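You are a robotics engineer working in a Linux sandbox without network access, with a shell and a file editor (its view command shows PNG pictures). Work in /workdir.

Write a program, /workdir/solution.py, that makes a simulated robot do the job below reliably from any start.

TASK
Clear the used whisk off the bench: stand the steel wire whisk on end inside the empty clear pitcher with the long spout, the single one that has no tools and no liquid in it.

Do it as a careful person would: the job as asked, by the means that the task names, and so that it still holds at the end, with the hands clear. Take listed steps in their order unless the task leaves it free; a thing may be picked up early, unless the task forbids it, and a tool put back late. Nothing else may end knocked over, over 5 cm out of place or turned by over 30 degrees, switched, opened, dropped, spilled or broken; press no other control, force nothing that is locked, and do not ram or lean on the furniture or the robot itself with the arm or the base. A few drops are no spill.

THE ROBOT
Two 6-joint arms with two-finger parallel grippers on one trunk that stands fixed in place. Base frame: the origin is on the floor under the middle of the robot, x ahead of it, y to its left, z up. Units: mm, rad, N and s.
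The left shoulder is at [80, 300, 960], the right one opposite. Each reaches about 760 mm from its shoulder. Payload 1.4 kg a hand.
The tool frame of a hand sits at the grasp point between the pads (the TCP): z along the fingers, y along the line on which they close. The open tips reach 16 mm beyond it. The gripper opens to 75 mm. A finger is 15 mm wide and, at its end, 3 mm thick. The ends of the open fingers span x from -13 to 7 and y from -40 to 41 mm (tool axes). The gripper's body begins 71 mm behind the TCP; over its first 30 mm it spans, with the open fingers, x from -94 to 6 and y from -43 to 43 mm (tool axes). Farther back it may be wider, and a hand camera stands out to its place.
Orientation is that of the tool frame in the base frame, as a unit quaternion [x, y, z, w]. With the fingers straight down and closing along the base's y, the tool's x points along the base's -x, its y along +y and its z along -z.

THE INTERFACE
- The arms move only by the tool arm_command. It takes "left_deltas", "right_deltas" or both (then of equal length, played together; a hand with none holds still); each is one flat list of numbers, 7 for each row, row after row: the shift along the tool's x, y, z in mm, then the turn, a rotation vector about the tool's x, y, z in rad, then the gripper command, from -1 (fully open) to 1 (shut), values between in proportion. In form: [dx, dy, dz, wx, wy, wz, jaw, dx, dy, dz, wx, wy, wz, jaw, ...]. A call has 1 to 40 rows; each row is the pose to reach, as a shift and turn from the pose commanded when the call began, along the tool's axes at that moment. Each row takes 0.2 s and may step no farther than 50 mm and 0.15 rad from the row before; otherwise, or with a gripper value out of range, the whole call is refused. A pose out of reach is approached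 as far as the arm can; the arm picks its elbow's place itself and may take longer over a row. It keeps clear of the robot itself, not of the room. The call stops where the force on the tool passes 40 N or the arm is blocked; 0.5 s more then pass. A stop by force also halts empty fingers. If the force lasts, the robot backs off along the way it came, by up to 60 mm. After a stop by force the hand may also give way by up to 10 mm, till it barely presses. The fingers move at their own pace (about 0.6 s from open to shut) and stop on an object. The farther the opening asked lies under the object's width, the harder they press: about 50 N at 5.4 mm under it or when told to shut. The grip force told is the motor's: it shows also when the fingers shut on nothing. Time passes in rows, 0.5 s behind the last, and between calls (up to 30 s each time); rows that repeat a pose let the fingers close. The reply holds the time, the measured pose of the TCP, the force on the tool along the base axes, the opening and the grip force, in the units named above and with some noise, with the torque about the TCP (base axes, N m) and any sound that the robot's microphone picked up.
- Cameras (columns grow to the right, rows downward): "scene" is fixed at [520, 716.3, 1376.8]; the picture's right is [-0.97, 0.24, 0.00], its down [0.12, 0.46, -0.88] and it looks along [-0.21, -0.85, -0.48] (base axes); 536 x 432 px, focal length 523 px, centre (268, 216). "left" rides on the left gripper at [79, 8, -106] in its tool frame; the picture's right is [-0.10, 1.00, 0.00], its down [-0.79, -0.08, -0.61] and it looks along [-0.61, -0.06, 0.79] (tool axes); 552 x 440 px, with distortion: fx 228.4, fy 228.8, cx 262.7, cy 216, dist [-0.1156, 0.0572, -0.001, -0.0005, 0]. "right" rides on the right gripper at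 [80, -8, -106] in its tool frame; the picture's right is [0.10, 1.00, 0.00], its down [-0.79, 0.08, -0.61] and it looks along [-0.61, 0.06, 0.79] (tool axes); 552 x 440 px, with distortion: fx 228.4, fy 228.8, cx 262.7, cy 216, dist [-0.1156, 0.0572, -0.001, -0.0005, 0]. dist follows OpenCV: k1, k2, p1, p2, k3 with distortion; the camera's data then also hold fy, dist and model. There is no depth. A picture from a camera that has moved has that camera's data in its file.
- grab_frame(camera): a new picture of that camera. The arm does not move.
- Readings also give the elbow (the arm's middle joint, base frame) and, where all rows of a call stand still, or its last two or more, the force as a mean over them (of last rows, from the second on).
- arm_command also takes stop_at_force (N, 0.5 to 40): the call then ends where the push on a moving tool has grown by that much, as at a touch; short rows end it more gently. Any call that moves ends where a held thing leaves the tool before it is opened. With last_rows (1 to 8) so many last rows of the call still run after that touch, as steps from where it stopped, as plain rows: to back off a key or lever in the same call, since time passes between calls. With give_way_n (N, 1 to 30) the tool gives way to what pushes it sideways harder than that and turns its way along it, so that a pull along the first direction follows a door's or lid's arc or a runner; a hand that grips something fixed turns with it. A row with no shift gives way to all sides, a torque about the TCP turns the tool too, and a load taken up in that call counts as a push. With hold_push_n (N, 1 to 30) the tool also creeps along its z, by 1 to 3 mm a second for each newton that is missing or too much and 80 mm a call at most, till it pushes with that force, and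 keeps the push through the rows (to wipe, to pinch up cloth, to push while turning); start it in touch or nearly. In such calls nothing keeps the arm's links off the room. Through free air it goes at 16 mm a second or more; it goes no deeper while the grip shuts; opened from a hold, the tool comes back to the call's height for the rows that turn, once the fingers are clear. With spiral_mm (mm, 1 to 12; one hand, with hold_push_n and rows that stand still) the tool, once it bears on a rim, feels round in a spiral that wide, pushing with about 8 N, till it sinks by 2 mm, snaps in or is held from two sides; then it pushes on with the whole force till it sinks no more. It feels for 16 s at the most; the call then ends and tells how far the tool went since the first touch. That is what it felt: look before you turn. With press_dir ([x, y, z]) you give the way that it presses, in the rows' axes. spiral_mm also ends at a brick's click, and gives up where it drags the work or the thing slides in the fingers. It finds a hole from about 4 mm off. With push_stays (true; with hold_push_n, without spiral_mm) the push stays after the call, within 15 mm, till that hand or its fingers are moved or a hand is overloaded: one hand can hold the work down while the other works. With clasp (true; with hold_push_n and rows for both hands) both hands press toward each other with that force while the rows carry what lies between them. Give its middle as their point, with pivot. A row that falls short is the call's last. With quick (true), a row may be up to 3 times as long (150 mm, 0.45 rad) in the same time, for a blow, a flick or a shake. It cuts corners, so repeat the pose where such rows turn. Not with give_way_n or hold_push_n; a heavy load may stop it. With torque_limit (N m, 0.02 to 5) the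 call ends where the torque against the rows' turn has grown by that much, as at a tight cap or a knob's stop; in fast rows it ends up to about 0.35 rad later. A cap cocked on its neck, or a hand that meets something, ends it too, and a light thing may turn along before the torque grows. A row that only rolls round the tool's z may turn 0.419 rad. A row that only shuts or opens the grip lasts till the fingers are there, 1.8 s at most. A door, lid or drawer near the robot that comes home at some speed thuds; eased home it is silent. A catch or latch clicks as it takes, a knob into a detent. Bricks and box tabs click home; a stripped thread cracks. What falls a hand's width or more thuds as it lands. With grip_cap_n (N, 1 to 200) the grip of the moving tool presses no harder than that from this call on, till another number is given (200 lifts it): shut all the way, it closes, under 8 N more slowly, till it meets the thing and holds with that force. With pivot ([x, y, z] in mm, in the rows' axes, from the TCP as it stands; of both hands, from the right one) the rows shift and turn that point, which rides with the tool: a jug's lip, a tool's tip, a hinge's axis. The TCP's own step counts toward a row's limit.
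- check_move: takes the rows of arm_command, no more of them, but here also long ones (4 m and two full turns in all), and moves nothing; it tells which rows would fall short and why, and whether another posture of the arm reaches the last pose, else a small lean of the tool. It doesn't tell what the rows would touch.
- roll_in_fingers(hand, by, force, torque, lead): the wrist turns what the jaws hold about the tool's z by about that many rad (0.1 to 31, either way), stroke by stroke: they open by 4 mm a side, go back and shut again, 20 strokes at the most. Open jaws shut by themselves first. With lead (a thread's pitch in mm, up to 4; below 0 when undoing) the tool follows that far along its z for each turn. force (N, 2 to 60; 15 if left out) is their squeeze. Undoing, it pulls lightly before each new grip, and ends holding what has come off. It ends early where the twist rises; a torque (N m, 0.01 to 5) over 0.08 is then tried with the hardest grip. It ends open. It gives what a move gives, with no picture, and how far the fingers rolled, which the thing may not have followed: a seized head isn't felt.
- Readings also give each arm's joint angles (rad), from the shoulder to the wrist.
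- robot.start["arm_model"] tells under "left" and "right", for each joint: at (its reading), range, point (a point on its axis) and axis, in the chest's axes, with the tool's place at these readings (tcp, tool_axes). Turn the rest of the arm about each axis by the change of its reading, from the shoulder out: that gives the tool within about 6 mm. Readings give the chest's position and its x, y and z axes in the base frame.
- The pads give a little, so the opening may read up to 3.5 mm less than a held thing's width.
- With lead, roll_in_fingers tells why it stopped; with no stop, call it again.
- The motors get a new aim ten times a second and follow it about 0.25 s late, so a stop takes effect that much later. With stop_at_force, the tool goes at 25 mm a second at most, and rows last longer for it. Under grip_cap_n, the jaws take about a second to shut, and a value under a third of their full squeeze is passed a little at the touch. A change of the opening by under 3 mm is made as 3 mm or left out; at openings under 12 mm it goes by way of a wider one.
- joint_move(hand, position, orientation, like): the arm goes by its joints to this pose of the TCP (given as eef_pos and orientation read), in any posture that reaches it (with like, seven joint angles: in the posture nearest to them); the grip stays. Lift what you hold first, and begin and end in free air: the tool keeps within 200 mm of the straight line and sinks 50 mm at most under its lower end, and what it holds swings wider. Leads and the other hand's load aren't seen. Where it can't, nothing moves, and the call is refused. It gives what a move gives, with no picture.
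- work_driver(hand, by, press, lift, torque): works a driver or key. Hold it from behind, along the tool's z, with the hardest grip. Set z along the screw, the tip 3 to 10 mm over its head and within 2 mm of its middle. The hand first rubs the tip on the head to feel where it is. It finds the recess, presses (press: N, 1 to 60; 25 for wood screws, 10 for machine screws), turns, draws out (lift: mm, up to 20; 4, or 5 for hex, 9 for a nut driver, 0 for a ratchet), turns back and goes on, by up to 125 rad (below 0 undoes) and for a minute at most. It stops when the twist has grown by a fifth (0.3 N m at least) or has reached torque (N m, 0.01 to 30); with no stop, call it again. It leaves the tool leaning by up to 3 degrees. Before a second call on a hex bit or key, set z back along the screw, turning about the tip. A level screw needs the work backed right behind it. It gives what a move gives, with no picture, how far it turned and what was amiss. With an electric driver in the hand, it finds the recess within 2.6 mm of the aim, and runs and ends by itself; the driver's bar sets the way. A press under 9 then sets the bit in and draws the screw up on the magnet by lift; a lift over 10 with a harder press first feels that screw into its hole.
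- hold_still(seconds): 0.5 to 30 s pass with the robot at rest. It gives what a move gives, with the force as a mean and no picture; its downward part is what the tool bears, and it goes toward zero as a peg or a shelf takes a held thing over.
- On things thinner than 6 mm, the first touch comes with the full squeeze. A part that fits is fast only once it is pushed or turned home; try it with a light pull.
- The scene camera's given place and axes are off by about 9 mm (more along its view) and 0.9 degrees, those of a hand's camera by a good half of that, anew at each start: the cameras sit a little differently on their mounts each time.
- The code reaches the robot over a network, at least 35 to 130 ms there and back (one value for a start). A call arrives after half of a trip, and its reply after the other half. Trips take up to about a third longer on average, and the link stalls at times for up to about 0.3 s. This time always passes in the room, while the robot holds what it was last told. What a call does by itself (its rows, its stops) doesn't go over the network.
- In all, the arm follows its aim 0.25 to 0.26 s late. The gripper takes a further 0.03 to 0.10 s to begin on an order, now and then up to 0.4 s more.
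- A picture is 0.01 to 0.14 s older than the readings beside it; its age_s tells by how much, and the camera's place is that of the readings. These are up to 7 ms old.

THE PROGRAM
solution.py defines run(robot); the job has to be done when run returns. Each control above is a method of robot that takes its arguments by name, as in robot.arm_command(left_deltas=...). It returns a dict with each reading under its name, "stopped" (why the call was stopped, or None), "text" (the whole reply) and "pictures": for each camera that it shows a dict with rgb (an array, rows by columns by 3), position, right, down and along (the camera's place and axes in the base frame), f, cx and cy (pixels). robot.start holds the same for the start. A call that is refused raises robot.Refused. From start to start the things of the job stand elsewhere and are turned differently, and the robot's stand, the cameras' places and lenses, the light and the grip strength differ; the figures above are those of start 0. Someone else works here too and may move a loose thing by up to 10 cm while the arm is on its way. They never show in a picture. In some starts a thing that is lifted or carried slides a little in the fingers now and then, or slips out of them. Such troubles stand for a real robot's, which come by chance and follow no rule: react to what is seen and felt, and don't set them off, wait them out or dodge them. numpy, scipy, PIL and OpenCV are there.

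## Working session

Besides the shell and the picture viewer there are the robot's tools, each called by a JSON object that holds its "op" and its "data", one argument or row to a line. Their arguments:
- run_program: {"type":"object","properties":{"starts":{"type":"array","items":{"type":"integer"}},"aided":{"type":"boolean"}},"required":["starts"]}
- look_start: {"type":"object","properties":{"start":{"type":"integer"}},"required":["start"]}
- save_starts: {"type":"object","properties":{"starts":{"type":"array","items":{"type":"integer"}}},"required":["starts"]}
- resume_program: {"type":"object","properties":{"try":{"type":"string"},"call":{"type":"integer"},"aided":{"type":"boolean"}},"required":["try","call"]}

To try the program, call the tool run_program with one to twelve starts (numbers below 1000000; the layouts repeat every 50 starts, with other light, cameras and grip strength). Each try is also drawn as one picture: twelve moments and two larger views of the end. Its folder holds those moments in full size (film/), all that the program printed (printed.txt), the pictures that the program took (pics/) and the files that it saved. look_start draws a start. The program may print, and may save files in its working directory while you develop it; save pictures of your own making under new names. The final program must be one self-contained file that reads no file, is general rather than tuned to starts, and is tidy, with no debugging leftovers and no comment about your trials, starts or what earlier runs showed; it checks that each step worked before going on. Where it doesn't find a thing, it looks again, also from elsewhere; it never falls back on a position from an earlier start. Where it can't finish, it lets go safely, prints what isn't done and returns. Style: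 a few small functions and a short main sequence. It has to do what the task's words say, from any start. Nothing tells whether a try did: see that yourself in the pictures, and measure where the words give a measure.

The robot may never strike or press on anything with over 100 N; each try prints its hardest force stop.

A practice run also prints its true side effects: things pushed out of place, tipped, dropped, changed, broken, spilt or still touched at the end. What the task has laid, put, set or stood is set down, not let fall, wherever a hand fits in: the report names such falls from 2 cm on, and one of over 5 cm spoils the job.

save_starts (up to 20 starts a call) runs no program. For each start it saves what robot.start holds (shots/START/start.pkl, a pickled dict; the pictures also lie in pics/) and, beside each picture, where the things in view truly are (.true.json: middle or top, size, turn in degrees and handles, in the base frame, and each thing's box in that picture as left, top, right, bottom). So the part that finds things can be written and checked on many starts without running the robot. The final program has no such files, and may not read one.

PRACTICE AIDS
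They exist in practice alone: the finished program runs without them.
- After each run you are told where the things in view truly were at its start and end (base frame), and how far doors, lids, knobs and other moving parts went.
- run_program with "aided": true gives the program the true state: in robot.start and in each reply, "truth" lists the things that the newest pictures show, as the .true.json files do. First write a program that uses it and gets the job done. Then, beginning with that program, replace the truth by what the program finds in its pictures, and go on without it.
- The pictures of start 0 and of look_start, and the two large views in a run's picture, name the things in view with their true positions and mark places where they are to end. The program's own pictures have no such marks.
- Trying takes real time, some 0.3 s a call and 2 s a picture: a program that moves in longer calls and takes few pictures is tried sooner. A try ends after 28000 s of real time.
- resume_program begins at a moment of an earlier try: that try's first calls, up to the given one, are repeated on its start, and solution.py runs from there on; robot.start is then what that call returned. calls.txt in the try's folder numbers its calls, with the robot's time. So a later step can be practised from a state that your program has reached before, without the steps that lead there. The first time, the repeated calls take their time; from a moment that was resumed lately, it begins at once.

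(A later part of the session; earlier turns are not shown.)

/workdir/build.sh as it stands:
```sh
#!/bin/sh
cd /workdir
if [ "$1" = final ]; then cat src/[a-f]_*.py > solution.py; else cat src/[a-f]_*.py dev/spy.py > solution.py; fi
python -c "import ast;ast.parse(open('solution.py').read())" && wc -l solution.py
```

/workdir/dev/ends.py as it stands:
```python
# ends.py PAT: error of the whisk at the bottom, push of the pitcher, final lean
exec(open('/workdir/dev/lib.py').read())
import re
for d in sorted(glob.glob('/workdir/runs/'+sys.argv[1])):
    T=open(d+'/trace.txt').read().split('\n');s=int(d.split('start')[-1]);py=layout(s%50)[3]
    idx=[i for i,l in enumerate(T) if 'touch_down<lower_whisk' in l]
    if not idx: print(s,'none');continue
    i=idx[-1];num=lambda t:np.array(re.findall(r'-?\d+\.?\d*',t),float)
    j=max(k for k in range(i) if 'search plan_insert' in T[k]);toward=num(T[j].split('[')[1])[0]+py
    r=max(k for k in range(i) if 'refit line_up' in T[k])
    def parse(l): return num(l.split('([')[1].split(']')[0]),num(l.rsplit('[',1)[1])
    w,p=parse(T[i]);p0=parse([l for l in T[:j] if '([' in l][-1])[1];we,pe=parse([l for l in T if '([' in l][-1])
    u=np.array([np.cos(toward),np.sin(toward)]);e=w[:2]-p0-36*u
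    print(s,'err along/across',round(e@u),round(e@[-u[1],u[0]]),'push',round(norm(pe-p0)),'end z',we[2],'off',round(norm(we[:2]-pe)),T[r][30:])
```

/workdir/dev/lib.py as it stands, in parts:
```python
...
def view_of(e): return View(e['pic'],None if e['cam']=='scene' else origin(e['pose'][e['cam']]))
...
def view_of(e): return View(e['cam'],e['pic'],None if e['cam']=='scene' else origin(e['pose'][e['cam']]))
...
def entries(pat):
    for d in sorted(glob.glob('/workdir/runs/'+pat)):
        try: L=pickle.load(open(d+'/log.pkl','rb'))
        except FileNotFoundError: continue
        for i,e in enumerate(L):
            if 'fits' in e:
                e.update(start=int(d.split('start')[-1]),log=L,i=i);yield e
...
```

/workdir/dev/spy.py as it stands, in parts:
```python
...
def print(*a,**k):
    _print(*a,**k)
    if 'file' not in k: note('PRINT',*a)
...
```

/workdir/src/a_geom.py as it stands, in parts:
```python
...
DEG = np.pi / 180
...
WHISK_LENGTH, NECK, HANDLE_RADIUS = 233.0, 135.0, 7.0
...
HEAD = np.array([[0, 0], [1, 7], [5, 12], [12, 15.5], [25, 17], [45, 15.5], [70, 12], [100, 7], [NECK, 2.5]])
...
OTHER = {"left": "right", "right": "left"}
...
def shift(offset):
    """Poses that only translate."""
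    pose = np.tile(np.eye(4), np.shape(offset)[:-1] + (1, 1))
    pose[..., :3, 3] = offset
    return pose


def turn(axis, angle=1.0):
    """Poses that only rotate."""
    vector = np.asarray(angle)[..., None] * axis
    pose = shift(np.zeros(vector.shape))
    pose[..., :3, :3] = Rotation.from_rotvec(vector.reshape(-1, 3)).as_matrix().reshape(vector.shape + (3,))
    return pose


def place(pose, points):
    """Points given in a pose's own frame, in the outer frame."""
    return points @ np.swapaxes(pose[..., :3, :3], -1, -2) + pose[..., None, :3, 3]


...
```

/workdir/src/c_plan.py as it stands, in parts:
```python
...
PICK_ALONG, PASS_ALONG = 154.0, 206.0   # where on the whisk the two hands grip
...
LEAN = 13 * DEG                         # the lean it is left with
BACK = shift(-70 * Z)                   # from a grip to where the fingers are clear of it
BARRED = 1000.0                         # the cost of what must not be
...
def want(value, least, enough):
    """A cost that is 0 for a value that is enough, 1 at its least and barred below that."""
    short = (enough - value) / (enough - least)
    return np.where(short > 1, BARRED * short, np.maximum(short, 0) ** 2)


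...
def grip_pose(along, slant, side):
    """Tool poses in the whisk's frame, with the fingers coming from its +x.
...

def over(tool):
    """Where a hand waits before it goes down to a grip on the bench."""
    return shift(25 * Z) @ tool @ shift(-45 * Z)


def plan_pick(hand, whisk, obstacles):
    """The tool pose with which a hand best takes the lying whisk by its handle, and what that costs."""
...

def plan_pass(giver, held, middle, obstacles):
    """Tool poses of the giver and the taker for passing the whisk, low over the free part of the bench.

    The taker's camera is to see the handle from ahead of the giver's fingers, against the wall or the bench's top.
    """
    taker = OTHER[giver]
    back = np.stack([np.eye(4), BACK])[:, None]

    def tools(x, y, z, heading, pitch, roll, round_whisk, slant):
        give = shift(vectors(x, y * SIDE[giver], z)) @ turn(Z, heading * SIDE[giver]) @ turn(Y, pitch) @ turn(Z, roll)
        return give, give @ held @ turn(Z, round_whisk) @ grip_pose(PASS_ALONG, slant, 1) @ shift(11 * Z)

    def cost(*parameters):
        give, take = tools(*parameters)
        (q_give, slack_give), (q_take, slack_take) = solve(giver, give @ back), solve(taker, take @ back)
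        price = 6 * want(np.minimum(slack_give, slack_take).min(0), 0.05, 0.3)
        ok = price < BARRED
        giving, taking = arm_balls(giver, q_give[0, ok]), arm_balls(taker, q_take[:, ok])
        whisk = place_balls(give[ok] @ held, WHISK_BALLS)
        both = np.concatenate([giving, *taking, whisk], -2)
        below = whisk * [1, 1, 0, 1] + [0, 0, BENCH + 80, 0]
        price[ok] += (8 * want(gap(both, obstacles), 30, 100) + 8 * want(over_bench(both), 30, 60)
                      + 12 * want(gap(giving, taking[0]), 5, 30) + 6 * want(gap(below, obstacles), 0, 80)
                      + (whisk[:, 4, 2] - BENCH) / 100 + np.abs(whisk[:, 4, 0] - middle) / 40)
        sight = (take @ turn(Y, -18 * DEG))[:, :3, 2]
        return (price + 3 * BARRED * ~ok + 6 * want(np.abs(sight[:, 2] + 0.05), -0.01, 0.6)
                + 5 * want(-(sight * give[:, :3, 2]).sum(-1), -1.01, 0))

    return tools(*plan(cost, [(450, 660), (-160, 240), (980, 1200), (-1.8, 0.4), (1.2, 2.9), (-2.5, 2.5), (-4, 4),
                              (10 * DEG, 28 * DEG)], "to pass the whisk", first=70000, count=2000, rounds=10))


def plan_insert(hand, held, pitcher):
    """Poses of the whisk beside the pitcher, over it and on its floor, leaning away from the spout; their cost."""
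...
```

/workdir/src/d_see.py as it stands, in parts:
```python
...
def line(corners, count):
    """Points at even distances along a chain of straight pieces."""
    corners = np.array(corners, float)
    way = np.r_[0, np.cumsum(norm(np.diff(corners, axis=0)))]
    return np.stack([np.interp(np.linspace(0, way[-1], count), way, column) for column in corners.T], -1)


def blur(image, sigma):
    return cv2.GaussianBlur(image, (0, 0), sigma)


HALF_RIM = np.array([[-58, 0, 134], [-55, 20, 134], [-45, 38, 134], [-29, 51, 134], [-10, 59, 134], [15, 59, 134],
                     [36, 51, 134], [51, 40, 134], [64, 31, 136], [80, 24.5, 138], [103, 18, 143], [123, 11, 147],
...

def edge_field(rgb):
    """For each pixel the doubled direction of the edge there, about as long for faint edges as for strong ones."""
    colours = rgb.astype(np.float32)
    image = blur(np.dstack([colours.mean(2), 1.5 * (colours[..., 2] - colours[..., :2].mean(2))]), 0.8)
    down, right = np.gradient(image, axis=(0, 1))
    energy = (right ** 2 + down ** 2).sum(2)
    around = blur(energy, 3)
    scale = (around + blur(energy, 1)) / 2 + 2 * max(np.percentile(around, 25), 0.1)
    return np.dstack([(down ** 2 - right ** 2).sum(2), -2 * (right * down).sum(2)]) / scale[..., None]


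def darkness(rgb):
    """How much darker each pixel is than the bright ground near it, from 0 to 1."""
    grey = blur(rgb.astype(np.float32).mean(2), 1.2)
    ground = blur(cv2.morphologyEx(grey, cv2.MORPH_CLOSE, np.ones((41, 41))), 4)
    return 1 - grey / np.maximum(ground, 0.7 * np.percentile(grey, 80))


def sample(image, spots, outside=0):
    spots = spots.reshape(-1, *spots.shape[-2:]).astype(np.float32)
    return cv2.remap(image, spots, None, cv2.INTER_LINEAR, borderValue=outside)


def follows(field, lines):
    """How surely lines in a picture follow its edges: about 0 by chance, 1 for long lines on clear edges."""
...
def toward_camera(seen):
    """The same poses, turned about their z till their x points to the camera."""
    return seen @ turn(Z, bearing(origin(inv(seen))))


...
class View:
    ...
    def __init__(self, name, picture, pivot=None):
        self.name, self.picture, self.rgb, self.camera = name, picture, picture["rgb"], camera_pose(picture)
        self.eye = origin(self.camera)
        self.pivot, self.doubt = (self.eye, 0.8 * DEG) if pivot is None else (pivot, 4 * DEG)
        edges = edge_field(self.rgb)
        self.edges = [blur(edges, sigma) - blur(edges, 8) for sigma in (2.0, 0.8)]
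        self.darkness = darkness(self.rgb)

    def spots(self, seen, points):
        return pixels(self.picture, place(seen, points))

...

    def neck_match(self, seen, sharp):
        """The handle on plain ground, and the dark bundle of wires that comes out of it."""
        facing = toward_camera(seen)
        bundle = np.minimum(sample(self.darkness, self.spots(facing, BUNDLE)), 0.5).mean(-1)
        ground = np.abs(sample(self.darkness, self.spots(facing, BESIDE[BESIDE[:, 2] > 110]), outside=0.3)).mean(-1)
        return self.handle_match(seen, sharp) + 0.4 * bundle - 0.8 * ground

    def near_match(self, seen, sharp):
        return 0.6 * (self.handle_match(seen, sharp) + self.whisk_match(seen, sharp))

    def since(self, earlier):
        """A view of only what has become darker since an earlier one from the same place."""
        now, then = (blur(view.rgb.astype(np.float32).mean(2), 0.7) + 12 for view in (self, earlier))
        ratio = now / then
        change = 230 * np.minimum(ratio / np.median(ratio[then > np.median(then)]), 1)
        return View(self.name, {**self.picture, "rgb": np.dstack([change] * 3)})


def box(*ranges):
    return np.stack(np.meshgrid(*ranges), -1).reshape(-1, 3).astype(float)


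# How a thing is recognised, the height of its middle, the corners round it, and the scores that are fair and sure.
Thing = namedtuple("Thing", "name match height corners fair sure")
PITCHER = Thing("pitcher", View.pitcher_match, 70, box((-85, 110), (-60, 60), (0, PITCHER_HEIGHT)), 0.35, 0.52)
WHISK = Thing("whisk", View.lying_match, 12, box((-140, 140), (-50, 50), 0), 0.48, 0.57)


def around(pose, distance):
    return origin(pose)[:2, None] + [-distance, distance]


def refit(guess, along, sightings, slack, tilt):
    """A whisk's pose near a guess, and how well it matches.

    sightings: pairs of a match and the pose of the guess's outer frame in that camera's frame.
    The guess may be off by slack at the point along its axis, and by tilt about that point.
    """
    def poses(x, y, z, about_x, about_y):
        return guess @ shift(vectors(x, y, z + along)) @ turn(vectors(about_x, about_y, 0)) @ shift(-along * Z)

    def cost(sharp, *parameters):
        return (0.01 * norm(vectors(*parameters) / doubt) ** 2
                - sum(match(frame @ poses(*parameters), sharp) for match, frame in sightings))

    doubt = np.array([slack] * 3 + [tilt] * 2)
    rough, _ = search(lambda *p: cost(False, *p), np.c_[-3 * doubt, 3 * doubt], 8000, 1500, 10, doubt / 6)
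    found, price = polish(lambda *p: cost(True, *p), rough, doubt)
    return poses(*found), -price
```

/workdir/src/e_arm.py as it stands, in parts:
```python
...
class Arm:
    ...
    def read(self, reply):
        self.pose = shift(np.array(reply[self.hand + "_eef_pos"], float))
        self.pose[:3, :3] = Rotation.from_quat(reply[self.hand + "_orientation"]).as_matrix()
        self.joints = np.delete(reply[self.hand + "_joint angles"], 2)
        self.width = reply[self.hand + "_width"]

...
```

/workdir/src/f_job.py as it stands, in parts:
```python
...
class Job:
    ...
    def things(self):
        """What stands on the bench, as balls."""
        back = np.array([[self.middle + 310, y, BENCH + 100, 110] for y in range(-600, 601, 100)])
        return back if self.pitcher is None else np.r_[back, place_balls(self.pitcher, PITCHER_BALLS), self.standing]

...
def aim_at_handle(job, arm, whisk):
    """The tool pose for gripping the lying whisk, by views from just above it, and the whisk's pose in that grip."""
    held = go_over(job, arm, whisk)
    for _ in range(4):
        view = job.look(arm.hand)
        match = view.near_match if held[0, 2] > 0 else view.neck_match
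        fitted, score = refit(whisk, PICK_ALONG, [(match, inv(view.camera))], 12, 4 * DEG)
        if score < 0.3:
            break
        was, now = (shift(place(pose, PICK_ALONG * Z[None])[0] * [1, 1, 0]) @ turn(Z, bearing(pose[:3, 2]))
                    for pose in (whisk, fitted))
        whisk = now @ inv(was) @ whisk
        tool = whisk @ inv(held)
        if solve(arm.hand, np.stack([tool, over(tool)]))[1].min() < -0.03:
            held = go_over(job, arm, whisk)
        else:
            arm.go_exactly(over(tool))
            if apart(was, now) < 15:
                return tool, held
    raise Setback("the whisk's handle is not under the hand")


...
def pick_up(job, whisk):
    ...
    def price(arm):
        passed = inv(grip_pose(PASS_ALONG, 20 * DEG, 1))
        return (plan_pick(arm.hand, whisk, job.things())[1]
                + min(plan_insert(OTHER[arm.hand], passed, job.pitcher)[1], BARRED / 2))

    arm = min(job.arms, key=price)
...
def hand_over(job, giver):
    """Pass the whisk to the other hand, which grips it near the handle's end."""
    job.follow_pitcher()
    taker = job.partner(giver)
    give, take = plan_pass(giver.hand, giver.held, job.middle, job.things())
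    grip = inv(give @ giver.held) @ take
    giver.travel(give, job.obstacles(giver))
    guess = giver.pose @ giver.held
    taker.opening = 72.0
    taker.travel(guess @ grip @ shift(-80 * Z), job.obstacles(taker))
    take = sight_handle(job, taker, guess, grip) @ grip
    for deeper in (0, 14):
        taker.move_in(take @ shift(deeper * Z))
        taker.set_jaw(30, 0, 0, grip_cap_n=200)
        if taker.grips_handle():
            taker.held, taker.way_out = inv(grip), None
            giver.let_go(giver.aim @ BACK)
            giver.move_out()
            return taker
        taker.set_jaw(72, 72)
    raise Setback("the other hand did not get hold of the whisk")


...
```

View /workdir/view/a.png

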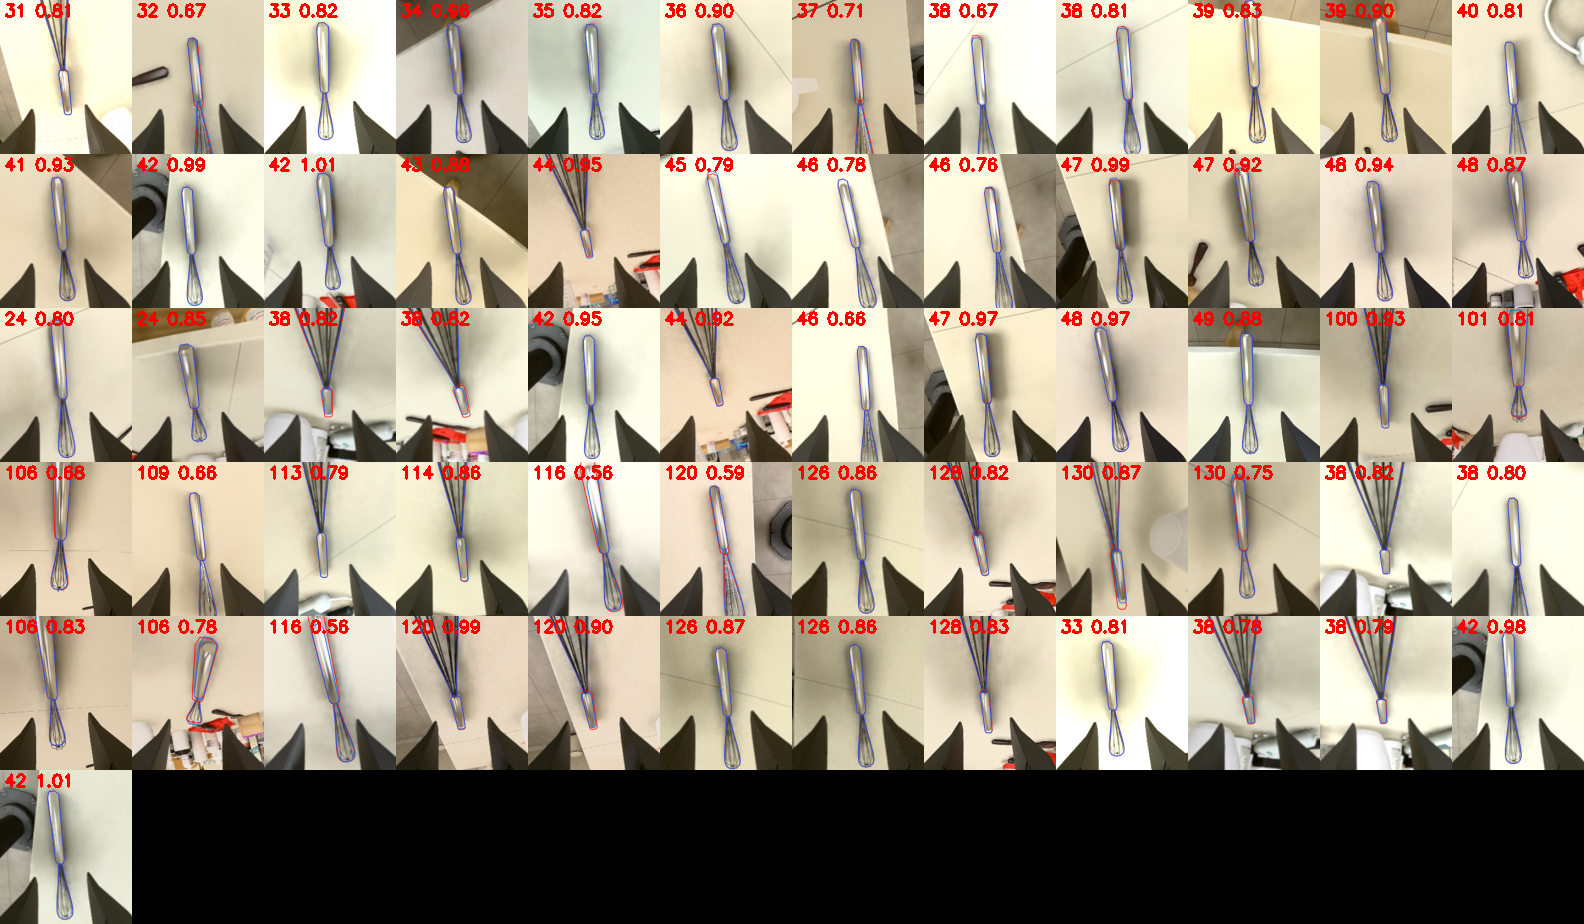

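```bash
cd /workdir; python - <<'EOF'
def sub(f,a,b):
    s=open(f).read(); assert s.count(a)==1,(f,a,s.count(a)); open(f,'w').write(s.replace(a,b))
f='src/d_see.py'
s=open(f).read()
a=s.index('    def neck_match(');b=s.index('    def since(')
s=s[:a]+'''    def near_match(self, seen, sharp):
        """From close by, where it may run out of the picture: a whisk's fine detail, its dark neck and its outline."""
        facing = toward_camera(seen)
        core, aura, bundle, collar, *lines = (np.maximum(self.spots(facing, points), 1)
                                              for points in (CORE, AURA, BUNDLE, COLLAR, HANDLE, WIRE))
        dark, light = (np.minimum(sample(self.darkness, spots), 0.5).mean(-1) for spots in (bundle, collar))
        return (sample(self.detail, core).mean(-1) - sample(self.detail, aura).mean(-1) + 0.3 * (dark - light)
                + 0.8 * follows(self.edges[sharp], lines))

'''+s[b:]
a=s.index('HALF_RIM =');b=s.index('def edge_field(')
s=s[:a]+'''def box(*ranges):
    return np.stack(np.meshgrid(*ranges), -1).reshape(-1, 3).astype(float)


def across_whisk(first, count, parts, beyond=0):
    """Rows of points across a whisk from a height on: at parts of its radius, and beyond that by some mm."""
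    points = box(0, parts, np.linspace(first, 229, count))
    radius = np.where(points[:, 2] < NECK, np.interp(points[:, 2], *HEAD.T), HANDLE_RADIUS)
    points[:, 1] *= radius + beyond
    return points[np.argsort(points[:, 2], kind="stable")]


# The pitcher's lines: rim with the spout, foot, wall and hooked handle.
HALF_RIM = np.array([[-58, 0, 134], [-55, 20, 134], [-45, 38, 134], [-29, 51, 134], [-10, 59, 134], [15, 59, 134],
                     [36, 51, 134], [51, 40, 134], [64, 31, 136], [80, 24.5, 138], [103, 18, 143], [123, 11, 147],
                     [131, 6, 148], [134, 0, 148]])
RIM = line(np.r_[HALF_RIM, HALF_RIM[-2::-1] * [1, -1, 1]], 48)
FOOT = place(turn(Z, np.linspace(0, 2 * np.pi, 20)), np.array([[40, 0, 3]]))[:, 0]
WALL = line([[40, 0, 3], [60, 0, 134]], 11)
HOOK = line([[-60, 8, 133], [-87, 8, 132], [-97, 8, 123], [-100, 8, 62]], 9)

# The whisk's lines, seen from its x.
WIRE = line([[0, side * r, z] for side in (-1, 1) for z, r in HEAD[::side]], 33)
HANDLE = line([[0, 4.5, NECK], [0, 7, NECK + 5], [0, 7, 229], [0, 4.5, 233], [0, -4.5, 233], [0, -7, 229],
               [0, -7, NECK + 5], [0, -4.5, NECK], [0, 4.5, NECK]], 33)
ROOTS = line([[0, 7, 100], [0, 2.5, NECK]], 8)
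BEYOND = line([[0, 7, WHISK_LENGTH + 2], [0, 7, WHISK_LENGTH + 20]], 5)

# Points in and round the whisk for far views, for near views, and on either side of its neck.
INSIDE = across_whisk(5, 21, (-0.6, 0, 0.6))
BESIDE = np.r_[across_whisk(5, 11, (-1, 1), 10), box(0, (-5, 0, 5), (-10, WHISK_LENGTH + 10))]
CORE = across_whisk(85, 19, (-0.8, -0.3, 0.3, 0.8))
AURA = np.r_[across_whisk(85, 19, (-1, 1), 4.5), across_whisk(85, 19, (-1, 1), 9), box(0, (-5, 0, 5), (239, 244, 250))]
BUNDLE, COLLAR = box(0, (-1, 0, 1), np.linspace(112, 133, 6)), box(0, (-3, 0, 3), np.linspace(139, 160, 6))


'''+s[b:]
s=s.replace('''def box(*ranges):
    return np.stack(np.meshgrid(*ranges), -1).reshape(-1, 3).astype(float)


# How a thing''','# How a thing')
s=s.replace('''def sample(image''','''def detail(rgb):
    """How much fine detail there is round each pixel, from 0 to 1; soft shadows have none."""
    grey = np.log(rgb.astype(np.float32).mean(2) + 20)
    fine = blur(np.abs(blur(grey, 1) - blur(grey, 2.2)), 1.5)
    return fine / (fine + 3 * np.percentile(fine, 25) + 0.002)


def sample(image''')
s=s.replace("self.darkness = darkness(self.rgb)","self.darkness, self.detail = darkness(self.rgb), detail(self.rgb)")
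s=s.replace("doubt = np.array([slack] * 3 + [tilt] * 2)","doubt = np.r_[slack * np.ones(3), tilt, tilt]")
open(f,'w').write(s)
f='src/f_job.py'
sub(f,'''        match = view.near_match if held[0, 2] > 0 else view.neck_match
        fitted, score = refit(whisk, PICK_ALONG, [(match, inv(view.camera))], 12, 4 * DEG)
        if score < 0.3:
''','''        fitted, score = refit(whisk, PICK_ALONG, [(view.near_match, inv(view.camera))], (8, 15, 15), 5 * DEG)
        if score < 0.45:
''')
sub(f,"plan_pass(giver.hand, giver.held, job.middle, job.things())","plan_pass(giver.hand, giver.held, job.pitcher, job.middle, job.things())")
sub(f,'''        passed = inv(grip_pose(PASS_ALONG, 20 * DEG, 1))
        return (plan_pick(arm.hand, whisk, job.things())[1]
                + min(plan_insert(OTHER[arm.hand], passed, job.pitcher)[1], BARRED / 2))
''','''        insert = plan_insert(OTHER[arm.hand], inv(passing_grip(SLANTS[0])), job.pitcher)[1]
        return plan_pick(arm.hand, whisk, job.things())[1] + min(insert, BARRED / 2)
''')
f='src/c_plan.py'
sub(f,'''BACK = shift''','''SLANTS = np.array([10, 19, 28]) * DEG   # how far the second hand's fingers may point toward the head
BACK = shift''')
sub(f,'''def over(tool):''','''def passing_grip(slant):
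    """The second hand's grip, with the handle deep between its fingers."""
    return grip_pose(PASS_ALONG, slant, 1) @ shift(11 * Z)


def over(tool):''')
sub(f,"def plan_pass(giver, held, middle, obstacles):","def plan_pass(giver, held, pitcher, middle, obstacles):")
sub(f,'''    back = np.stack([np.eye(4), BACK])[:, None]
''','''    back = np.stack([np.eye(4), BACK])[:, None]
    inserts = [min(plan_insert(taker, inv(passing_grip(slant)), pitcher)[1], 20) for slant in SLANTS]
''')
sub(f,"@ grip_pose(PASS_ALONG, slant, 1) @ shift(11 * Z)\n\n    def cost","@ passing_grip(slant)\n\n    def cost")
sub(f,'''+ 5 * want(-(sight * give[:, :3, 2]).sum(-1), -1.01, 0))''','''+ 5 * want(-(sight * give[:, :3, 2]).sum(-1), -1.01, 0) + np.interp(parameters[-1], SLANTS, inserts))''')
sub(f,"(10 * DEG, 28 * DEG)], \"to pass","SLANTS[::2]], \"to pass")
EOF
cat > dev/t_aim8.py <<'EOF'
exec(open('/workdir/dev/lib.py').read())
old={}
for f in sorted(glob.glob('/workdir/old/v16/[a-d]_*.py')): exec(compile(open(f).read(),f,'exec'),old)
print(np.abs(old['INSIDE']-INSIDE).max(), sorted(map(tuple,old['BESIDE'].round(3)))==sorted(map(tuple,BESIDE.round(3))))
S=[];F=[]
for n,e in enumerate(x for x in entries('01[5-7]*') if x['tag'].startswith('aim_at_handle')):
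    f=[x for x in e['fits'] if x[0]=='refit'][0];name,guess,along,T,_,_=f[4];v=view_of(e)
    S.append(refit(guess,along,[(v.near_match,T)],(8,15,15),5*DEG)[1])
    F.append(refit(guess@shift((100 if n%2 else -100)*Y),along,[(v.near_match,T)],(8,15,15),5*DEG)[1])
print(np.sort(S).round(2));print(np.sort(F).round(2))
EOF
python dev/t_aim8.py; cat dev/t_pass.py
```

```text
0.0 True
[0.59 0.6  0.6  0.63 0.66 0.66 0.66 0.67 0.67 0.67 0.68 0.69 0.7  0.7  0.7  0.71 0.73 0.74 0.75 0.75 0.75 0.77 0.77 0.78 0.78 0.78 0.78 0.79 0.79 0.79 0.8  0.81 0.82
 0.82 0.82 0.82 0.82 0.82 0.82 0.83 0.83 0.83 0.84 0.85 0.86 0.86 0.86 0.86 0.86 0.86 0.87 0.87 0.87 0.87 0.88 0.88 0.89 0.89 0.9  0.9  0.91 0.91 0.93 0.94 0.95 0.95
 0.96 0.97 0.98 0.98 0.98 1.01 1.02 1.02]
[0.02 0.02 0.02 0.02 0.03 0.04 0.05 0.05 0.05 0.05 0.07 0.07 0.07 0.07 0.07 0.07 0.08 0.09 0.09 0.11 0.13 0.14 0.15 0.15 0.17 0.18 0.18 0.19 0.19 0.2  0.21 0.21 0.21
 0.22 0.22 0.22 0.22 0.22 0.22 0.22 0.23 0.23 0.23 0.24 0.24 0.25 0.26 0.26 0.27 0.27 0.27 0.27 0.27 0.27 0.28 0.29 0.29 0.3  0.3  0.3  0.3  0.31 0.35 0.36 0.37 0.37
 0.38 0.4  0.41 0.41 0.48 0.51 0.51 0.57]
exec(open('/workdir/dev/lib.py').read())
for i in range(int(sys.argv[1]),50,int(sys.argv[2])):
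    c,h,g,py=layout(i)
    W=shift([c[0],c[1],BENCH])@turn(Z,np.arctan2(h[1],h[0]))@LYING;P=shift([*g,BENCH])@turn(Z,py)
    middle=max(540,g[0]);things=np.r_[np.array([[middle+310,y,BENCH+100,110] for y in range(-600,601,100)]),place_balls(P,PITCHER_BALLS)]
    t,c1=plan_pick('left',W,things);held=inv(t)@W
    got=[];_s=search
    def search(*a,**k):
        r=_s(*a,**k);got.append(r[1]);return r
    t0=time.time();give,take=plan_pass('left',held,middle,things);search=_s
    eye=place(take@shift(-70*Z),np.array([[80,-8,-106]]))[0];ray=unit(place(give@held,185*Z[None])[0]-eye)
    q1,s1=solve('left',give);q2,s2=solve('right',take)
    print(i,'mid',round(middle),'slant %.0f side %d'%(np.degrees(np.arcsin(-held[2,2])),np.sign(-held[0,2])),'cost %.1f'%got[0],'ray',ray.round(2),'camz %.0f'%place(inv(give),eye[None])[0][2],'whisk',place(give@held,135*Z[None])[0].round(),'slack %.2f %.2f'%(s1,s2),'gap %.0f'%gap(arm_balls('left',q1),arm_balls('right',q2)),'%.1fs'%(time.time()-t0),flush=True)
```

```bash
cd /workdir; sed -i 's/if score < 0.45:/if score < 0.5:/' src/f_job.py; sed -i "s/plan_pass('left',held,middle,things)/plan_pass('left',held,P,middle,things)/; s/'cost %.1f'%got\[0\],'ray',ray.round(2),'camz %.0f'%place(inv(give),eye\[None\])\[0\]\[2\],/'cost %.1f'%got[-1],'tslant %.0f'%np.degrees(np.arcsin(-(inv(give@held)@take)[2,2])),/" dev/t_pass.py; (python dev/t_pass.py 0 2 > /tmp/p0.txt & python dev/t_pass.py 1 2 > /tmp/p1.txt; wait); sort -n /tmp/p0.txt /tmp/p1.txt | cut -c1-120
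```

```text
0 mid 540 slant -20 side 1 cost 3.4 tslant 10 whisk [ 535.  218. 1144.] slack 0.40 0.28 gap 24 2.2s
1 mid 617 slant 29 side -1 cost 3.4 tslant 10 whisk [ 617.  150. 1067.] slack 0.30 0.37 gap 21 2.1s
2 mid 540 slant 5 side -1 cost 1.7 tslant 10 whisk [ 540.  222. 1056.] slack 0.38 0.40 gap 33 2.1s
3 mid 560 slant -30 side 1 cost 2.5 tslant 10 whisk [ 560.  186. 1103.] slack 0.45 0.29 gap 27 2.2s
4 mid 560 slant -37 side 1 cost 1.9 tslant 12 whisk [ 560.  249. 1064.] slack 0.39 0.28 gap 29 2.2s
5 mid 560 slant -9 side -1 cost 1.8 tslant 18 whisk [ 560.  236. 1052.] slack 0.33 0.34 gap 37 2.1s
6 mid 672 slant 12 side -1 cost 4.8 tslant 12 whisk [ 653.  140. 1052.] slack 0.24 0.25 gap 29 1.9s
7 mid 560 slant 3 side -1 cost 2.5 tslant 19 whisk [ 557.  223. 1066.] slack 0.38 0.28 gap 31 2.0s
8 mid 568 slant -31 side 1 cost 2.7 tslant 11 whisk [ 567.  180. 1113.] slack 0.44 0.29 gap 27 2.1s
9 mid 560 slant -14 side 1 cost 5.8 tslant 26 whisk [ 560.  189. 1115.] slack 0.42 0.37 gap 18 2.2s
10 mid 560 slant 1 side -1 cost 1.9 tslant 10 whisk [ 560.  236. 1054.] slack 0.39 0.29 gap 34 1.9s
11 mid 558 slant -8 side -1 cost 2.4 tslant 10 whisk [ 558.  206. 1102.] slack 0.30 0.32 gap 39 1.8s
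12 mid 540 slant -39 side 1 cost 2.3 tslant 16 whisk [ 540.  251. 1066.] slack 0.39 0.36 gap 29 2.0s
13 mid 540 slant -21 side 1 cost 4.4 tslant 10 whisk [ 539.   75. 1183.] slack 0.49 0.26 gap 26 2.1s
14 mid 542 slant -16 side 1 cost 3.1 tslant 10 whisk [ 542.  227. 1071.] slack 0.44 0.30 gap 22 2.1s
15 mid 540 slant -15 side -1 cost 3.3 tslant 19 whisk [ 537.  220. 1169.] slack 0.26 0.27 gap 35 1.8s
16 mid 618 slant -4 side -1 cost 2.4 tslant 10 whisk [ 618.  181. 1061.] slack 0.26 0.27 gap 36 1.9s
17 mid 635 slant 18 side -1 cost 2.3 tslant 10 whisk [ 635.  153. 1064.] slack 0.27 0.28 gap 27 2.1s
18 mid 540 slant -21 side -1 cost 2.4 tslant 18 whisk [ 540.  247. 1057.] slack 0.36 0.35 gap 37 2.5s
19 mid 540 slant 5 side -1 cost 2.3 tslant 19 whisk [ 540.  216. 1068.] slack 0.40 0.32 gap 31 2.4s
20 mid 710 slant -39 side 1 cost 4.6 tslant 11 whisk [ 651.  135. 1067.] slack 0.40 0.28 gap 31 2.1s
21 mid 543 slant -10 side -1 cost 1.8 tslant 11 whisk [ 542.  252. 1059.] slack 0.30 0.33 gap 39 2.4s
22 mid 553 slant -5 side -1 cost 2.4 tslant 18 whisk [ 553.  242. 1089.] slack 0.37 0.29 gap 37 2.0s
23 mid 560 slant 11 side -1 cost 1.9 tslant 19 whisk [ 560.  173. 1061.] slack 0.39 0.52 gap 29 2.0s
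24 mid 635 slant -5 side -1 cost 2.7 tslant 19 whisk [ 634.  171. 1059.] slack 0.27 0.30 gap 33 1.8s
25 mid 560 slant 1 side -1 cost 1.8 tslant 10 whisk [ 560.  221. 1059.] slack 0.39 0.32 gap 34 1.9s
26 mid 540 slant 1 side -1 cost 3.7 tslant 19 whisk [ 535. -146. 1104.] slack 0.23 0.24 gap 31 1.5s
27 mid 540 slant 9 side -1 cost 1.7 tslant 14 whisk [ 540.  206. 1059.] slack 0.39 0.44 gap 29 1.9s
28 mid 566 slant -23 side 1 cost 2.0 tslant 10 whisk [ 566.  158. 1072.] slack 0.45 0.42 gap 29 2.3s
29 mid 560 slant -25 side 1 cost 3.6 tslant 10 whisk [ 549.  202. 1131.] slack 0.41 0.28 gap 26 2.1s
30 mid 540 slant 7 side 1 cost 13.2 tslant 10 whisk [ 541. -127. 1176.] slack 0.27 0.48 gap 7 1.9s
31 mid 560 slant -18 side 1 cost 4.1 tslant 18 whisk [ 558.  191. 1129.] slack 0.41 0.29 gap 22 2.2s
32 mid 540 slant -21 side -1 cost 1.9 tslant 20 whisk [ 540.  185. 1052.] slack 0.33 0.51 gap 36 1.8s
33 mid 540 slant 6 side -1 cost 2.4 tslant 22 whisk [ 538.  200. 1090.] slack 0.37 0.29 gap 29 2.0s
34 mid 540 slant 4 side -1 cost 1.8 tslant 11 whisk [ 540.  233. 1061.] slack 0.41 0.31 gap 32 1.8s
35 mid 560 slant 15 side -1 cost 1.9 tslant 19 whisk [ 560.  184. 1059.] slack 0.30 0.50 gap 29 1.9s
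36 mid 540 slant 9 side -1 cost 1.9 tslant 10 whisk [ 540.  216. 1063.] slack 0.39 0.35 gap 30 1.8s
37 mid 610 slant -28 side -1 cost 3.2 tslant 17 whisk [ 580.  237. 1060.] slack 0.37 0.28 gap 36 2.0s
38 mid 562 slant -42 side 1 cost 1.9 tslant 19 whisk [ 562.   69. 1054.] slack 0.45 0.47 gap 32 2.2s
39 mid 560 slant 4 side -1 cost 1.8 tslant 10 whisk [ 560.  229. 1059.] slack 0.39 0.29 gap 33 1.9s
40 mid 610 slant -22 side -1 cost 2.9 tslant 15 whisk [ 585.  227. 1053.] slack 0.36 0.27 gap 37 2.0s
41 mid 560 slant 7 side -1 cost 1.8 tslant 16 whisk [ 560.  242. 1054.] slack 0.32 0.30 gap 30 2.0s
42 mid 540 slant -0 side -1 cost 2.2 tslant 19 whisk [ 540.  239. 1056.] slack 0.47 0.37 gap 33 1.9s
43 mid 560 slant 1 side -1 cost 1.9 tslant 11 whisk [ 560.  216. 1068.] slack 0.38 0.33 gap 34 1.9s
44 mid 593 slant -42 side 1 cost 2.7 tslant 19 whisk [ 593.  140. 1056.] slack 0.45 0.47 gap 32 2.0s
45 mid 540 slant -11 side -1 cost 1.8 tslant 12 whisk [ 540.  246. 1055.] slack 0.44 0.35 gap 38 1.8s
46 mid 689 slant -20 side -1 cost 4.2 tslant 24 whisk [ 659.  162. 1064.] slack 0.25 0.25 gap 32 1.9s
47 mid 560 slant -0 side -1 cost 2.4 tslant 13 whisk [ 558.  223. 1069.] slack 0.39 0.26 gap 34 1.9s
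48 mid 540 slant 4 side -1 cost 1.9 tslant 19 whisk [ 540.  213. 1056.] slack 0.41 0.47 gap 32 1.9s
49 mid 540 slant 7 side -1 cost 1.9 tslant 19 whisk [ 540.  202. 1055.] slack 0.39 0.50 gap 30 2.0s
```

```bash
cd /workdir; ./build.sh
```

```text
1094 solution.py
```

{"op": "run_program", "data": {
  "starts": [206,230,220,244,246,209,213,226,201,215,237,240],
  "aided": true
}}

```text
start 206: the program ran to its end; ended at 164 s after 110 calls; force stops 0; side effects: none; picture: runs/018_start206/film.png
truly, at the start (base frame, mm): whisk middle [587.0, 281.0, 912.0], turned 100.0 degrees; tall pitcher top [672.0, -254.0, 904.0], turned -173.0 degrees; long spout pitcher middle [655.0, -256.0, 974.0], turned -173.0 degrees; batter jug middle [615.0, 670.0, 980.0], turned -70.0 degrees
truly, at the end (base frame, mm): whisk middle [671.0, -206.0, 1015.0], turned 96.0 degrees; tall pitcher top [672.0, -254.0, 904.0], turned -173.0 degrees; long spout pitcher middle [655.0, -256.0, 974.0], turned -173.0 degrees
truly, parts that move: blender button slides from 0 (shut) to 2 (open) mm: -0 at the start, -0 to -0 on the way, -0 at the end
The whisk stands in the pitcher.

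start 230: the program ran to its end; ended at 124 s after 89 calls; force stops 0; side effects: none; picture: runs/018_start230/film.png
truly, at the start (base frame, mm): whisk middle [408.0, 90.0, 912.0], turned -90.0 degrees; tall pitcher top [522.0, 75.0, 904.0], turned 96.0 degrees; long spout pitcher middle [520.0, 92.0, 974.0], turned 96.0 degrees; colour cup middle [650.0, -560.0, 939.0], turned -90.0 degrees
truly, at the end (base frame, mm): whisk middle [514.0, 33.0, 1012.0], turned -120.0 degrees; tall pitcher top [522.0, 75.0, 904.0], turned 96.0 degrees; long spout pitcher middle [520.0, 92.0, 974.0], turned 96.0 degrees
The whisk stands in the pitcher.

start 220: the program ran to its end; ended at 222 s after 170 calls; force stops 0; side effects: none; picture: runs/018_start220/film.png
truly, at the start (base frame, mm): whisk middle [522.0, 29.0, 912.0], turned -86.0 degrees; tall pitcher top [710.0, -100.0, 904.0], turned 0.0 degrees; long spout pitcher middle [727.0, -100.0, 974.0], turned 0.0 degrees
truly, at the end (base frame, mm): whisk middle [661.0, -100.0, 1015.0], turned -175.0 degrees; tall pitcher top [710.0, -100.0, 904.0], turned -1.0 degrees
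truly, parts that move: blender button slides from 0 (shut) to 2 (open) mm: -0 at the start, -0 to -0 on the way, -0 at the end
Setback: the whisk left the left hand
Setback: the whisk left the left hand
The whisk stands in the pitcher.

start 244: the program ran to its end; ended at 120 s after 85 calls; force stops 0; side effects: none; picture: runs/018_start244/film.png
truly, at the start (base frame, mm): whisk middle [618.0, 151.0, 912.0], turned -67.0 degrees; tall pitcher top [593.0, -190.0, 904.0], turned -161.0 degrees; long spout pitcher middle [577.0, -196.0, 974.0], turned -161.0 degrees
truly, at the end (base frame, mm): whisk middle [619.0, -150.0, 1015.0], turned 68.0 degrees; tall pitcher top [593.0, -190.0, 904.0], turned -161.0 degrees; long spout pitcher middle [577.0, -196.0, 974.0], turned -161.0 degrees
truly, parts that move: blender button slides from 0 (shut) to 2 (open) mm: -0 at the start, -0 to -0 on the way, -0 at the end
The whisk stands in the pitcher.

start 246: the program ran to its end; ended at 122 s after 92 calls; force stops 0; side effects: none; picture: runs/018_start246/film.png
truly, at the start (base frame, mm): whisk middle [525.0, 80.0, 912.0], turned -95.0 degrees; tall pitcher top [689.0, -139.0, 904.0], turned 40.0 degrees; long spout pitcher middle [702.0, -128.0, 974.0], turned 40.0 degrees
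truly, at the end (base frame, mm): whisk middle [652.0, -168.0, 1014.0], turned -152.0 degrees; tall pitcher top [689.0, -139.0, 904.0], turned 40.0 degrees
The whisk stands in the pitcher.

start 209: the program ran to its end; ended at 126 s after 88 calls; force stops 0; side effects: none; picture: runs/018_start209/film.png
truly, at the start (base frame, mm): whisk middle [462.0, 160.0, 912.0], turned -81.0 degrees; tall pitcher top [560.0, -50.0, 904.0], turned 0.0 degrees; long spout pitcher middle [577.0, -50.0, 974.0], turned 0.0 degrees
truly, at the end (base frame, mm): whisk middle [513.0, -53.0, 1015.0], turned -174.0 degrees; tall pitcher top [560.0, -50.0, 904.0], turned 0.0 degrees; long spout pitcher middle [577.0, -50.0, 974.0], turned 0.0 degrees
truly, parts that move: blender button slides from 0 (shut) to 2 (open) mm: -0 at the start, -0 to -0 on the way, -0 at the end; scoop release wire turns from 0 (shut) to 2 (open) degrees: -0 at the start, -0 to -0 on the way, -0 at the end
The whisk stands in the pitcher.

start 213: the program ran to its end; ended at 161 s after 122 calls; force stops 0; side effects: none; picture: runs/018_start213/film.png
truly, at the start (base frame, mm): whisk middle [493.0, 397.0, 912.0], turned 45.0 degrees; tall pitcher top [437.0, -51.0, 904.0], turned 160.0 degrees; colour cup middle [650.0, -510.0, 939.0], turned -90.0 degrees; batter jug middle [465.0, 870.0, 980.0], turned -70.0 degrees
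truly, at the end (base frame, mm): whisk middle [444.0, -99.0, 1015.0], turned -103.0 degrees; tall pitcher top [437.0, -51.0, 904.0], turned 160.0 degrees; long spout pitcher middle [421.0, -45.0, 974.0], turned 160.0 degrees
truly, parts that move: blender button slides from 0 (shut) to 2 (open) mm: -0 at the start, -0 to -0 on the way, -0 at the end
Setback: the whisk left the left hand
The whisk stands in the pitcher.

start 226: the program ran to its end; ended at 128 s after 91 calls; force stops 0; side effects: none; picture: runs/018_start226/film.png
truly, at the start (base frame, mm): whisk middle [449.0, 410.0, 912.0], turned 114.0 degrees; tall pitcher top [459.0, 55.0, 904.0], turned 56.0 degrees; batter jug middle [465.0, 870.0, 980.0], turned -70.0 degrees
truly, at the end (base frame, mm): whisk middle [432.0, 15.0, 1015.0], turned -133.0 degrees; tall pitcher top [459.0, 55.0, 904.0], turned 56.0 degrees; long spout pitcher middle [469.0, 69.0, 974.0], turned 56.0 degrees
truly, parts that move: blender button slides from 0 (shut) to 2 (open) mm: -0 at the start, -0 to -0 on the way, -0 at the end
The whisk stands in the pitcher.

start 201: the program ran to its end; ended at 121 s after 85 calls; force stops 0; side effects: none; picture: runs/018_start201/film.png
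truly, at the start (base frame, mm): whisk middle [603.0, 113.0, 912.0], turned -169.0 degrees; tall pitcher top [617.0, -296.0, 904.0], turned 16.0 degrees; long spout pitcher middle [633.0, -291.0, 974.0], turned 16.0 degrees; batter jug middle [615.0, 670.0, 980.0], turned -70.0 degrees
truly, at the end (base frame, mm): whisk middle [571.0, -286.0, 1014.0], turned 165.0 degrees; tall pitcher top [617.0, -296.0, 904.0], turned 16.0 degrees; long spout pitcher middle [634.0, -291.0, 974.0], turned 16.0 degrees
truly, parts that move: blender button slides from 0 (shut) to 2 (open) mm: -0 at the start, -0 to -0 on the way, -0 at the end
The whisk stands in the pitcher.

start 215: the program ran to its end; ended at 137 s after 100 calls; force stops 0; side effects: none; picture: runs/018_start215/film.png
truly, at the start (base frame, mm): whisk middle [508.0, 225.0, 912.0], turned -74.0 degrees; tall pitcher top [456.0, -34.0, 904.0], turned -57.0 degrees; long spout pitcher middle [465.0, -48.0, 974.0], turned -57.0 degrees; colour cup middle [650.0, -560.0, 939.0], turned -90.0 degrees
truly, at the end (base frame, mm): whisk middle [413.0, -14.0, 1014.0], turned 161.0 degrees; tall pitcher top [456.0, -34.0, 904.0], turned -57.0 degrees; long spout pitcher middle [465.0, -48.0, 974.0], turned -57.0 degrees
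truly, parts that move: blender button slides from 0 (shut) to 2 (open) mm: -0 at the start, -0 to -0 on the way, -0 at the end; scoop release wire turns from 0 (shut) to 2 (open) degrees: -0 at the start, -0 to -0 on the way, -0 at the end
The whisk stands in the pitcher.

start 237: the program ran to its end; ended at 120 s after 85 calls; force stops 0; side effects: none; picture: runs/018_start237/film.png
truly, at the start (base frame, mm): whisk middle [468.0, 14.0, 912.0], turned -97.0 degrees; tall pitcher top [610.0, -50.0, 904.0], turned 0.0 degrees; long spout pitcher middle [627.0, -50.0, 974.0], turned 0.0 degrees
truly, at the end (base frame, mm): whisk middle [563.0, -55.0, 1015.0], turned -178.0 degrees; tall pitcher top [610.0, -50.0, 904.0], turned 0.0 degrees; long spout pitcher middle [627.0, -50.0, 974.0], turned 0.0 degrees
The whisk stands in the pitcher.

start 240: the program ran to its end; ended at 127 s after 91 calls; force stops 0; side effects: none; picture: runs/018_start240/film.png
truly, at the start (base frame, mm): whisk middle [563.0, 437.0, 912.0], turned 77.0 degrees; tall pitcher top [610.0, -50.0, 904.0], turned 0.0 degrees; batter jug middle [515.0, 820.0, 980.0], turned -70.0 degrees; long spout pitcher middle [627.0, -50.0, 974.0], turned 0.0 degrees
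truly, at the end (base frame, mm): whisk middle [565.0, -54.0, 1014.0], turned -176.0 degrees; tall pitcher top [610.0, -50.0, 904.0], turned 0.0 degrees; long spout pitcher middle [627.0, -50.0, 974.0], turned 0.0 degrees
truly, parts that move: scoop release wire turns from 0 (shut) to 2 (open) degrees: -0 at the start, -0 to -0 on the way, -0 at the end
The whisk stands in the pitcher.
```

```bash
cd /workdir; mkdir -p old/v18; cp src/* old/v18/; python dev/ends.py '018*' | cut -c1-150; grep -c "refit line_up" runs/018*/trace.txt | tr '\n' ' '; grep -h "move_out<pick_up" runs/018*/trace.txt | cut -c1-130; grep -h "search whisk_stands" runs/01[78]*/trace.txt | cut -c1-70
```

```text
201 err along/across 1 -2 push 1 end z 1014.0 off 48 , 13] 1.25 [0.84 0.44] shift [-15.   7.  23.] tilt [-4. -4.]
206 err along/across -3 0 push 0 end z 1015.0 off 48 , 23] 1.46 [0.6  0.93] shift [ -4. -40.  -5.] tilt [3. 2.]
209 err along/across 6 1 push 0 end z 1015.0 off 47 , 13] 1.08 [0.53 0.56] shift [ -6. -10.   3.] tilt [ 1. -0.]
213 err along/across -2 3 push 0 end z 1015.0 off 49 , 19] 1.39 [0.72 0.7 ] shift [-12.   3.  -1.] tilt [-5. -6.]
215 err along/across -8 -4 push 0 end z 1014.0 off 47 , 17] 1.53 [0.81 0.75] shift [-10.  13.   1.] tilt [3. 5.]
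220 err along/across 9 -3 push 0 end z 1015.0 off 49 , 29] 1.55 [0.72 0.87] shift [ -0. -25.   0.] tilt [-2. -1.]
226 err along/across 5 2 push 1 end z 1015.0 off 48 , 14] 1.14 [0.42 0.75] shift [  6.  -7. -24.] tilt [3. 1.]
230 err along/across -5 12 push 0 end z 1012.0 off 43 , 14] 1.51 [0.65 0.88] shift [ 8. -4. -2.] tilt [-6.  6.]
237 err along/across 5 2 push 0 end z 1015.0 off 47 , 13] 1.35 [0.76 0.63] shift [  4. -30.  -3.] tilt [-0. -2.]
240 err along/across 0 -1 push 0 end z 1014.0 off 45 , 15] 1.34 [0.87 0.49] shift [ 16. -13. -11.] tilt [-5.  2.]
244 err along/across -7 -12 push 0 end z 1015.0 off 48 , 13] 1.59 [0.76 0.83] shift [-1.  8.  7.] tilt [-2. -1.]
246 err along/across -6 5 push 0 end z 1014.0 off 47 , 14] 1.45 [0.92 0.55] shift [-17.  11.  -6.] tilt [-1. -3.]
runs/018_start201/trace.txt:1 runs/018_start206/trace.txt:3 runs/018_start209/trace.txt:1 runs/018_start213/trace.txt:1 runs/018_start215/trace.txt:2 runs/018_start220/trace.txt:1 runs/018_start226/trace.txt:1 runs/018_start230/trace.txt:1 runs/018_start237/trace.txt:1 runs/018_start240/trace.txt:1 runs/018_start244/trace.txt:1 runs/018_start246/trace.txt:1 44.4 move_out<pick_up l [541.  93. 967.] F [10. -4.  1.] w 13.3  ([581.0, 107.0, 953.0], -169.0) [-9.  6. -0.] [ 617. -296.]
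49.9 move_out<pick_up l [597. 330. 990.] F [-0. -2. -3.] w 13.0  ([595.0, 300.0, 962.0], 95.0) [-20. -11.  13.] [ 672. -254.]
46.2 move_out<pick_up l [463. 127. 981.] F [-2.  0. -3.] w 13.2  ([458.0, 166.0, 977.0], -82.0) [ 1.  2. -4.] [560. -50.]
44.3 move_out<pick_up l [516. 421. 973.] F [-0.  0. -1.] w 0.0 stopped in row 2 (left hand): the held thing left the tool; the com
88.6 move_out<pick_up l [516. 410. 979.] F [ 2.  1. -2.] w 13.3  ([488.0, 384.0, 972.0], 44.0) [-2.  0. -3.] [437. -51.]
47.3 move_out<pick_up l [505. 196. 974.] F [-0. -2. -2.] w 13.4  ([498.0, 230.0, 969.0], -76.0) [ 0. -3.  2.] [456. -34.]
51.5 move_out<pick_up l [522.  21. 979.] F [10. -4.  2.] w 13.6  ([520.0, 53.0, 959.0], -87.0) [-16.   0.   0.] [ 710. -100.]
101.2 move_out<pick_up l [510. -23. 972.] F [12. -6.  2.] w 13.4  ([519.0, 28.0, 950.0], -102.0) [-15.   2. -17.] [ 710. -100.]
150.5 move_out<pick_up l [519.  22. 978.] F [ 4. -2. -1.] w 13.6  ([524.0, 71.0, 958.0], -96.0) [-13.   1. -14.] [ 710. -100.]
47.1 move_out<pick_up l [430. 441. 981.] F [-4. -1. -3.] w 13.2  ([443.0, 408.0, 979.0], 113.0) [ 3. -0.  2.] [458.  55.]
48.6 move_out<pick_up l [394.  76. 978.] F [ 0.  0. -2.] w 13.3  ([393.0, 101.0, 974.0], -90.0) [ 3.  4. 11.] [522.  75.]
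47.3 move_out<pick_up l [455.  -6. 970.] F [ 1. -0. -3.] w 13.3  ([460.0, 27.0, 960.0], -96.0) [-3. -0.  1.] [610. -50.]
51.0 move_out<pick_up l [561. 470. 991.] F [-4.  0. -3.] w 13.4  ([553.0, 432.0, 984.0], 76.0) [-1. -1. -4.] [610. -50.]
50.1 move_out<pick_up l [611. 145. 980.] F [ 9. -2.  2.] w 13.2  ([598.0, 170.0, 975.0], -65.0) [1. 5. 3.] [ 593. -190.]
48.9 move_out<pick_up l [498.  46. 975.] F [ 6. -2. -1.] w 13.6  ([504.0, 87.0, 974.0], -97.0) [ 5.  4. -5.] [ 689. -139.]
  search whisk_stands -0.91 [-1.89  0.45 11.15 -5.14]
  search whisk_stands -0.77 [ 2.68  0.3  13.17 -2.56]
  search whisk_stands -0.60 [ 3.2   0.15  7.85 -4.69]
  search whisk_stands -0.68 [2.97 0.34 9.33 6.37]
  search whisk_stands -0.68 [  3.01   0.24  16.43 -14.51]
  search whisk_stands -0.70 [ 3.7   0.26 18.27 -4.65]
  search whisk_stands -0.68 [ -2.02   0.37   1.29 -11.52]
  search whisk_stands -0.97 [ 2.19  0.34 10.99  9.05]
  search whisk_stands -0.91 [-3.85  0.42  5.87 -2.48]
  search whisk_stands -0.62 [-1.04  0.61  1.99 -8.29]
  search whisk_stands -0.64 [ 0.56  0.47 -6.91  9.08]
  search whisk_stands -0.85 [ 1.75  0.39  3.39 14.63]
  search whisk_stands -0.82 [ 3.7   0.4  -0.36 -2.35]
  search whisk_stands -0.64 [ 3.4   0.16  5.74 -6.85]
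  search whisk_stands -0.61 [ 3.02  0.53 10.27  6.7 ]
  search whisk_stands -0.87 [ 2.18  0.27 -8.73 15.68]
  search whisk_stands -0.58 [-3.09  0.3  13.45  2.63]
  search whisk_stands -0.66 [-3.11  0.43  3.69 -2.57]
  search whisk_stands -0.58 [ -2.11   0.37   6.11 -10.03]
  search whisk_stands -0.59 [2.89 0.46 6.77 7.73]
```

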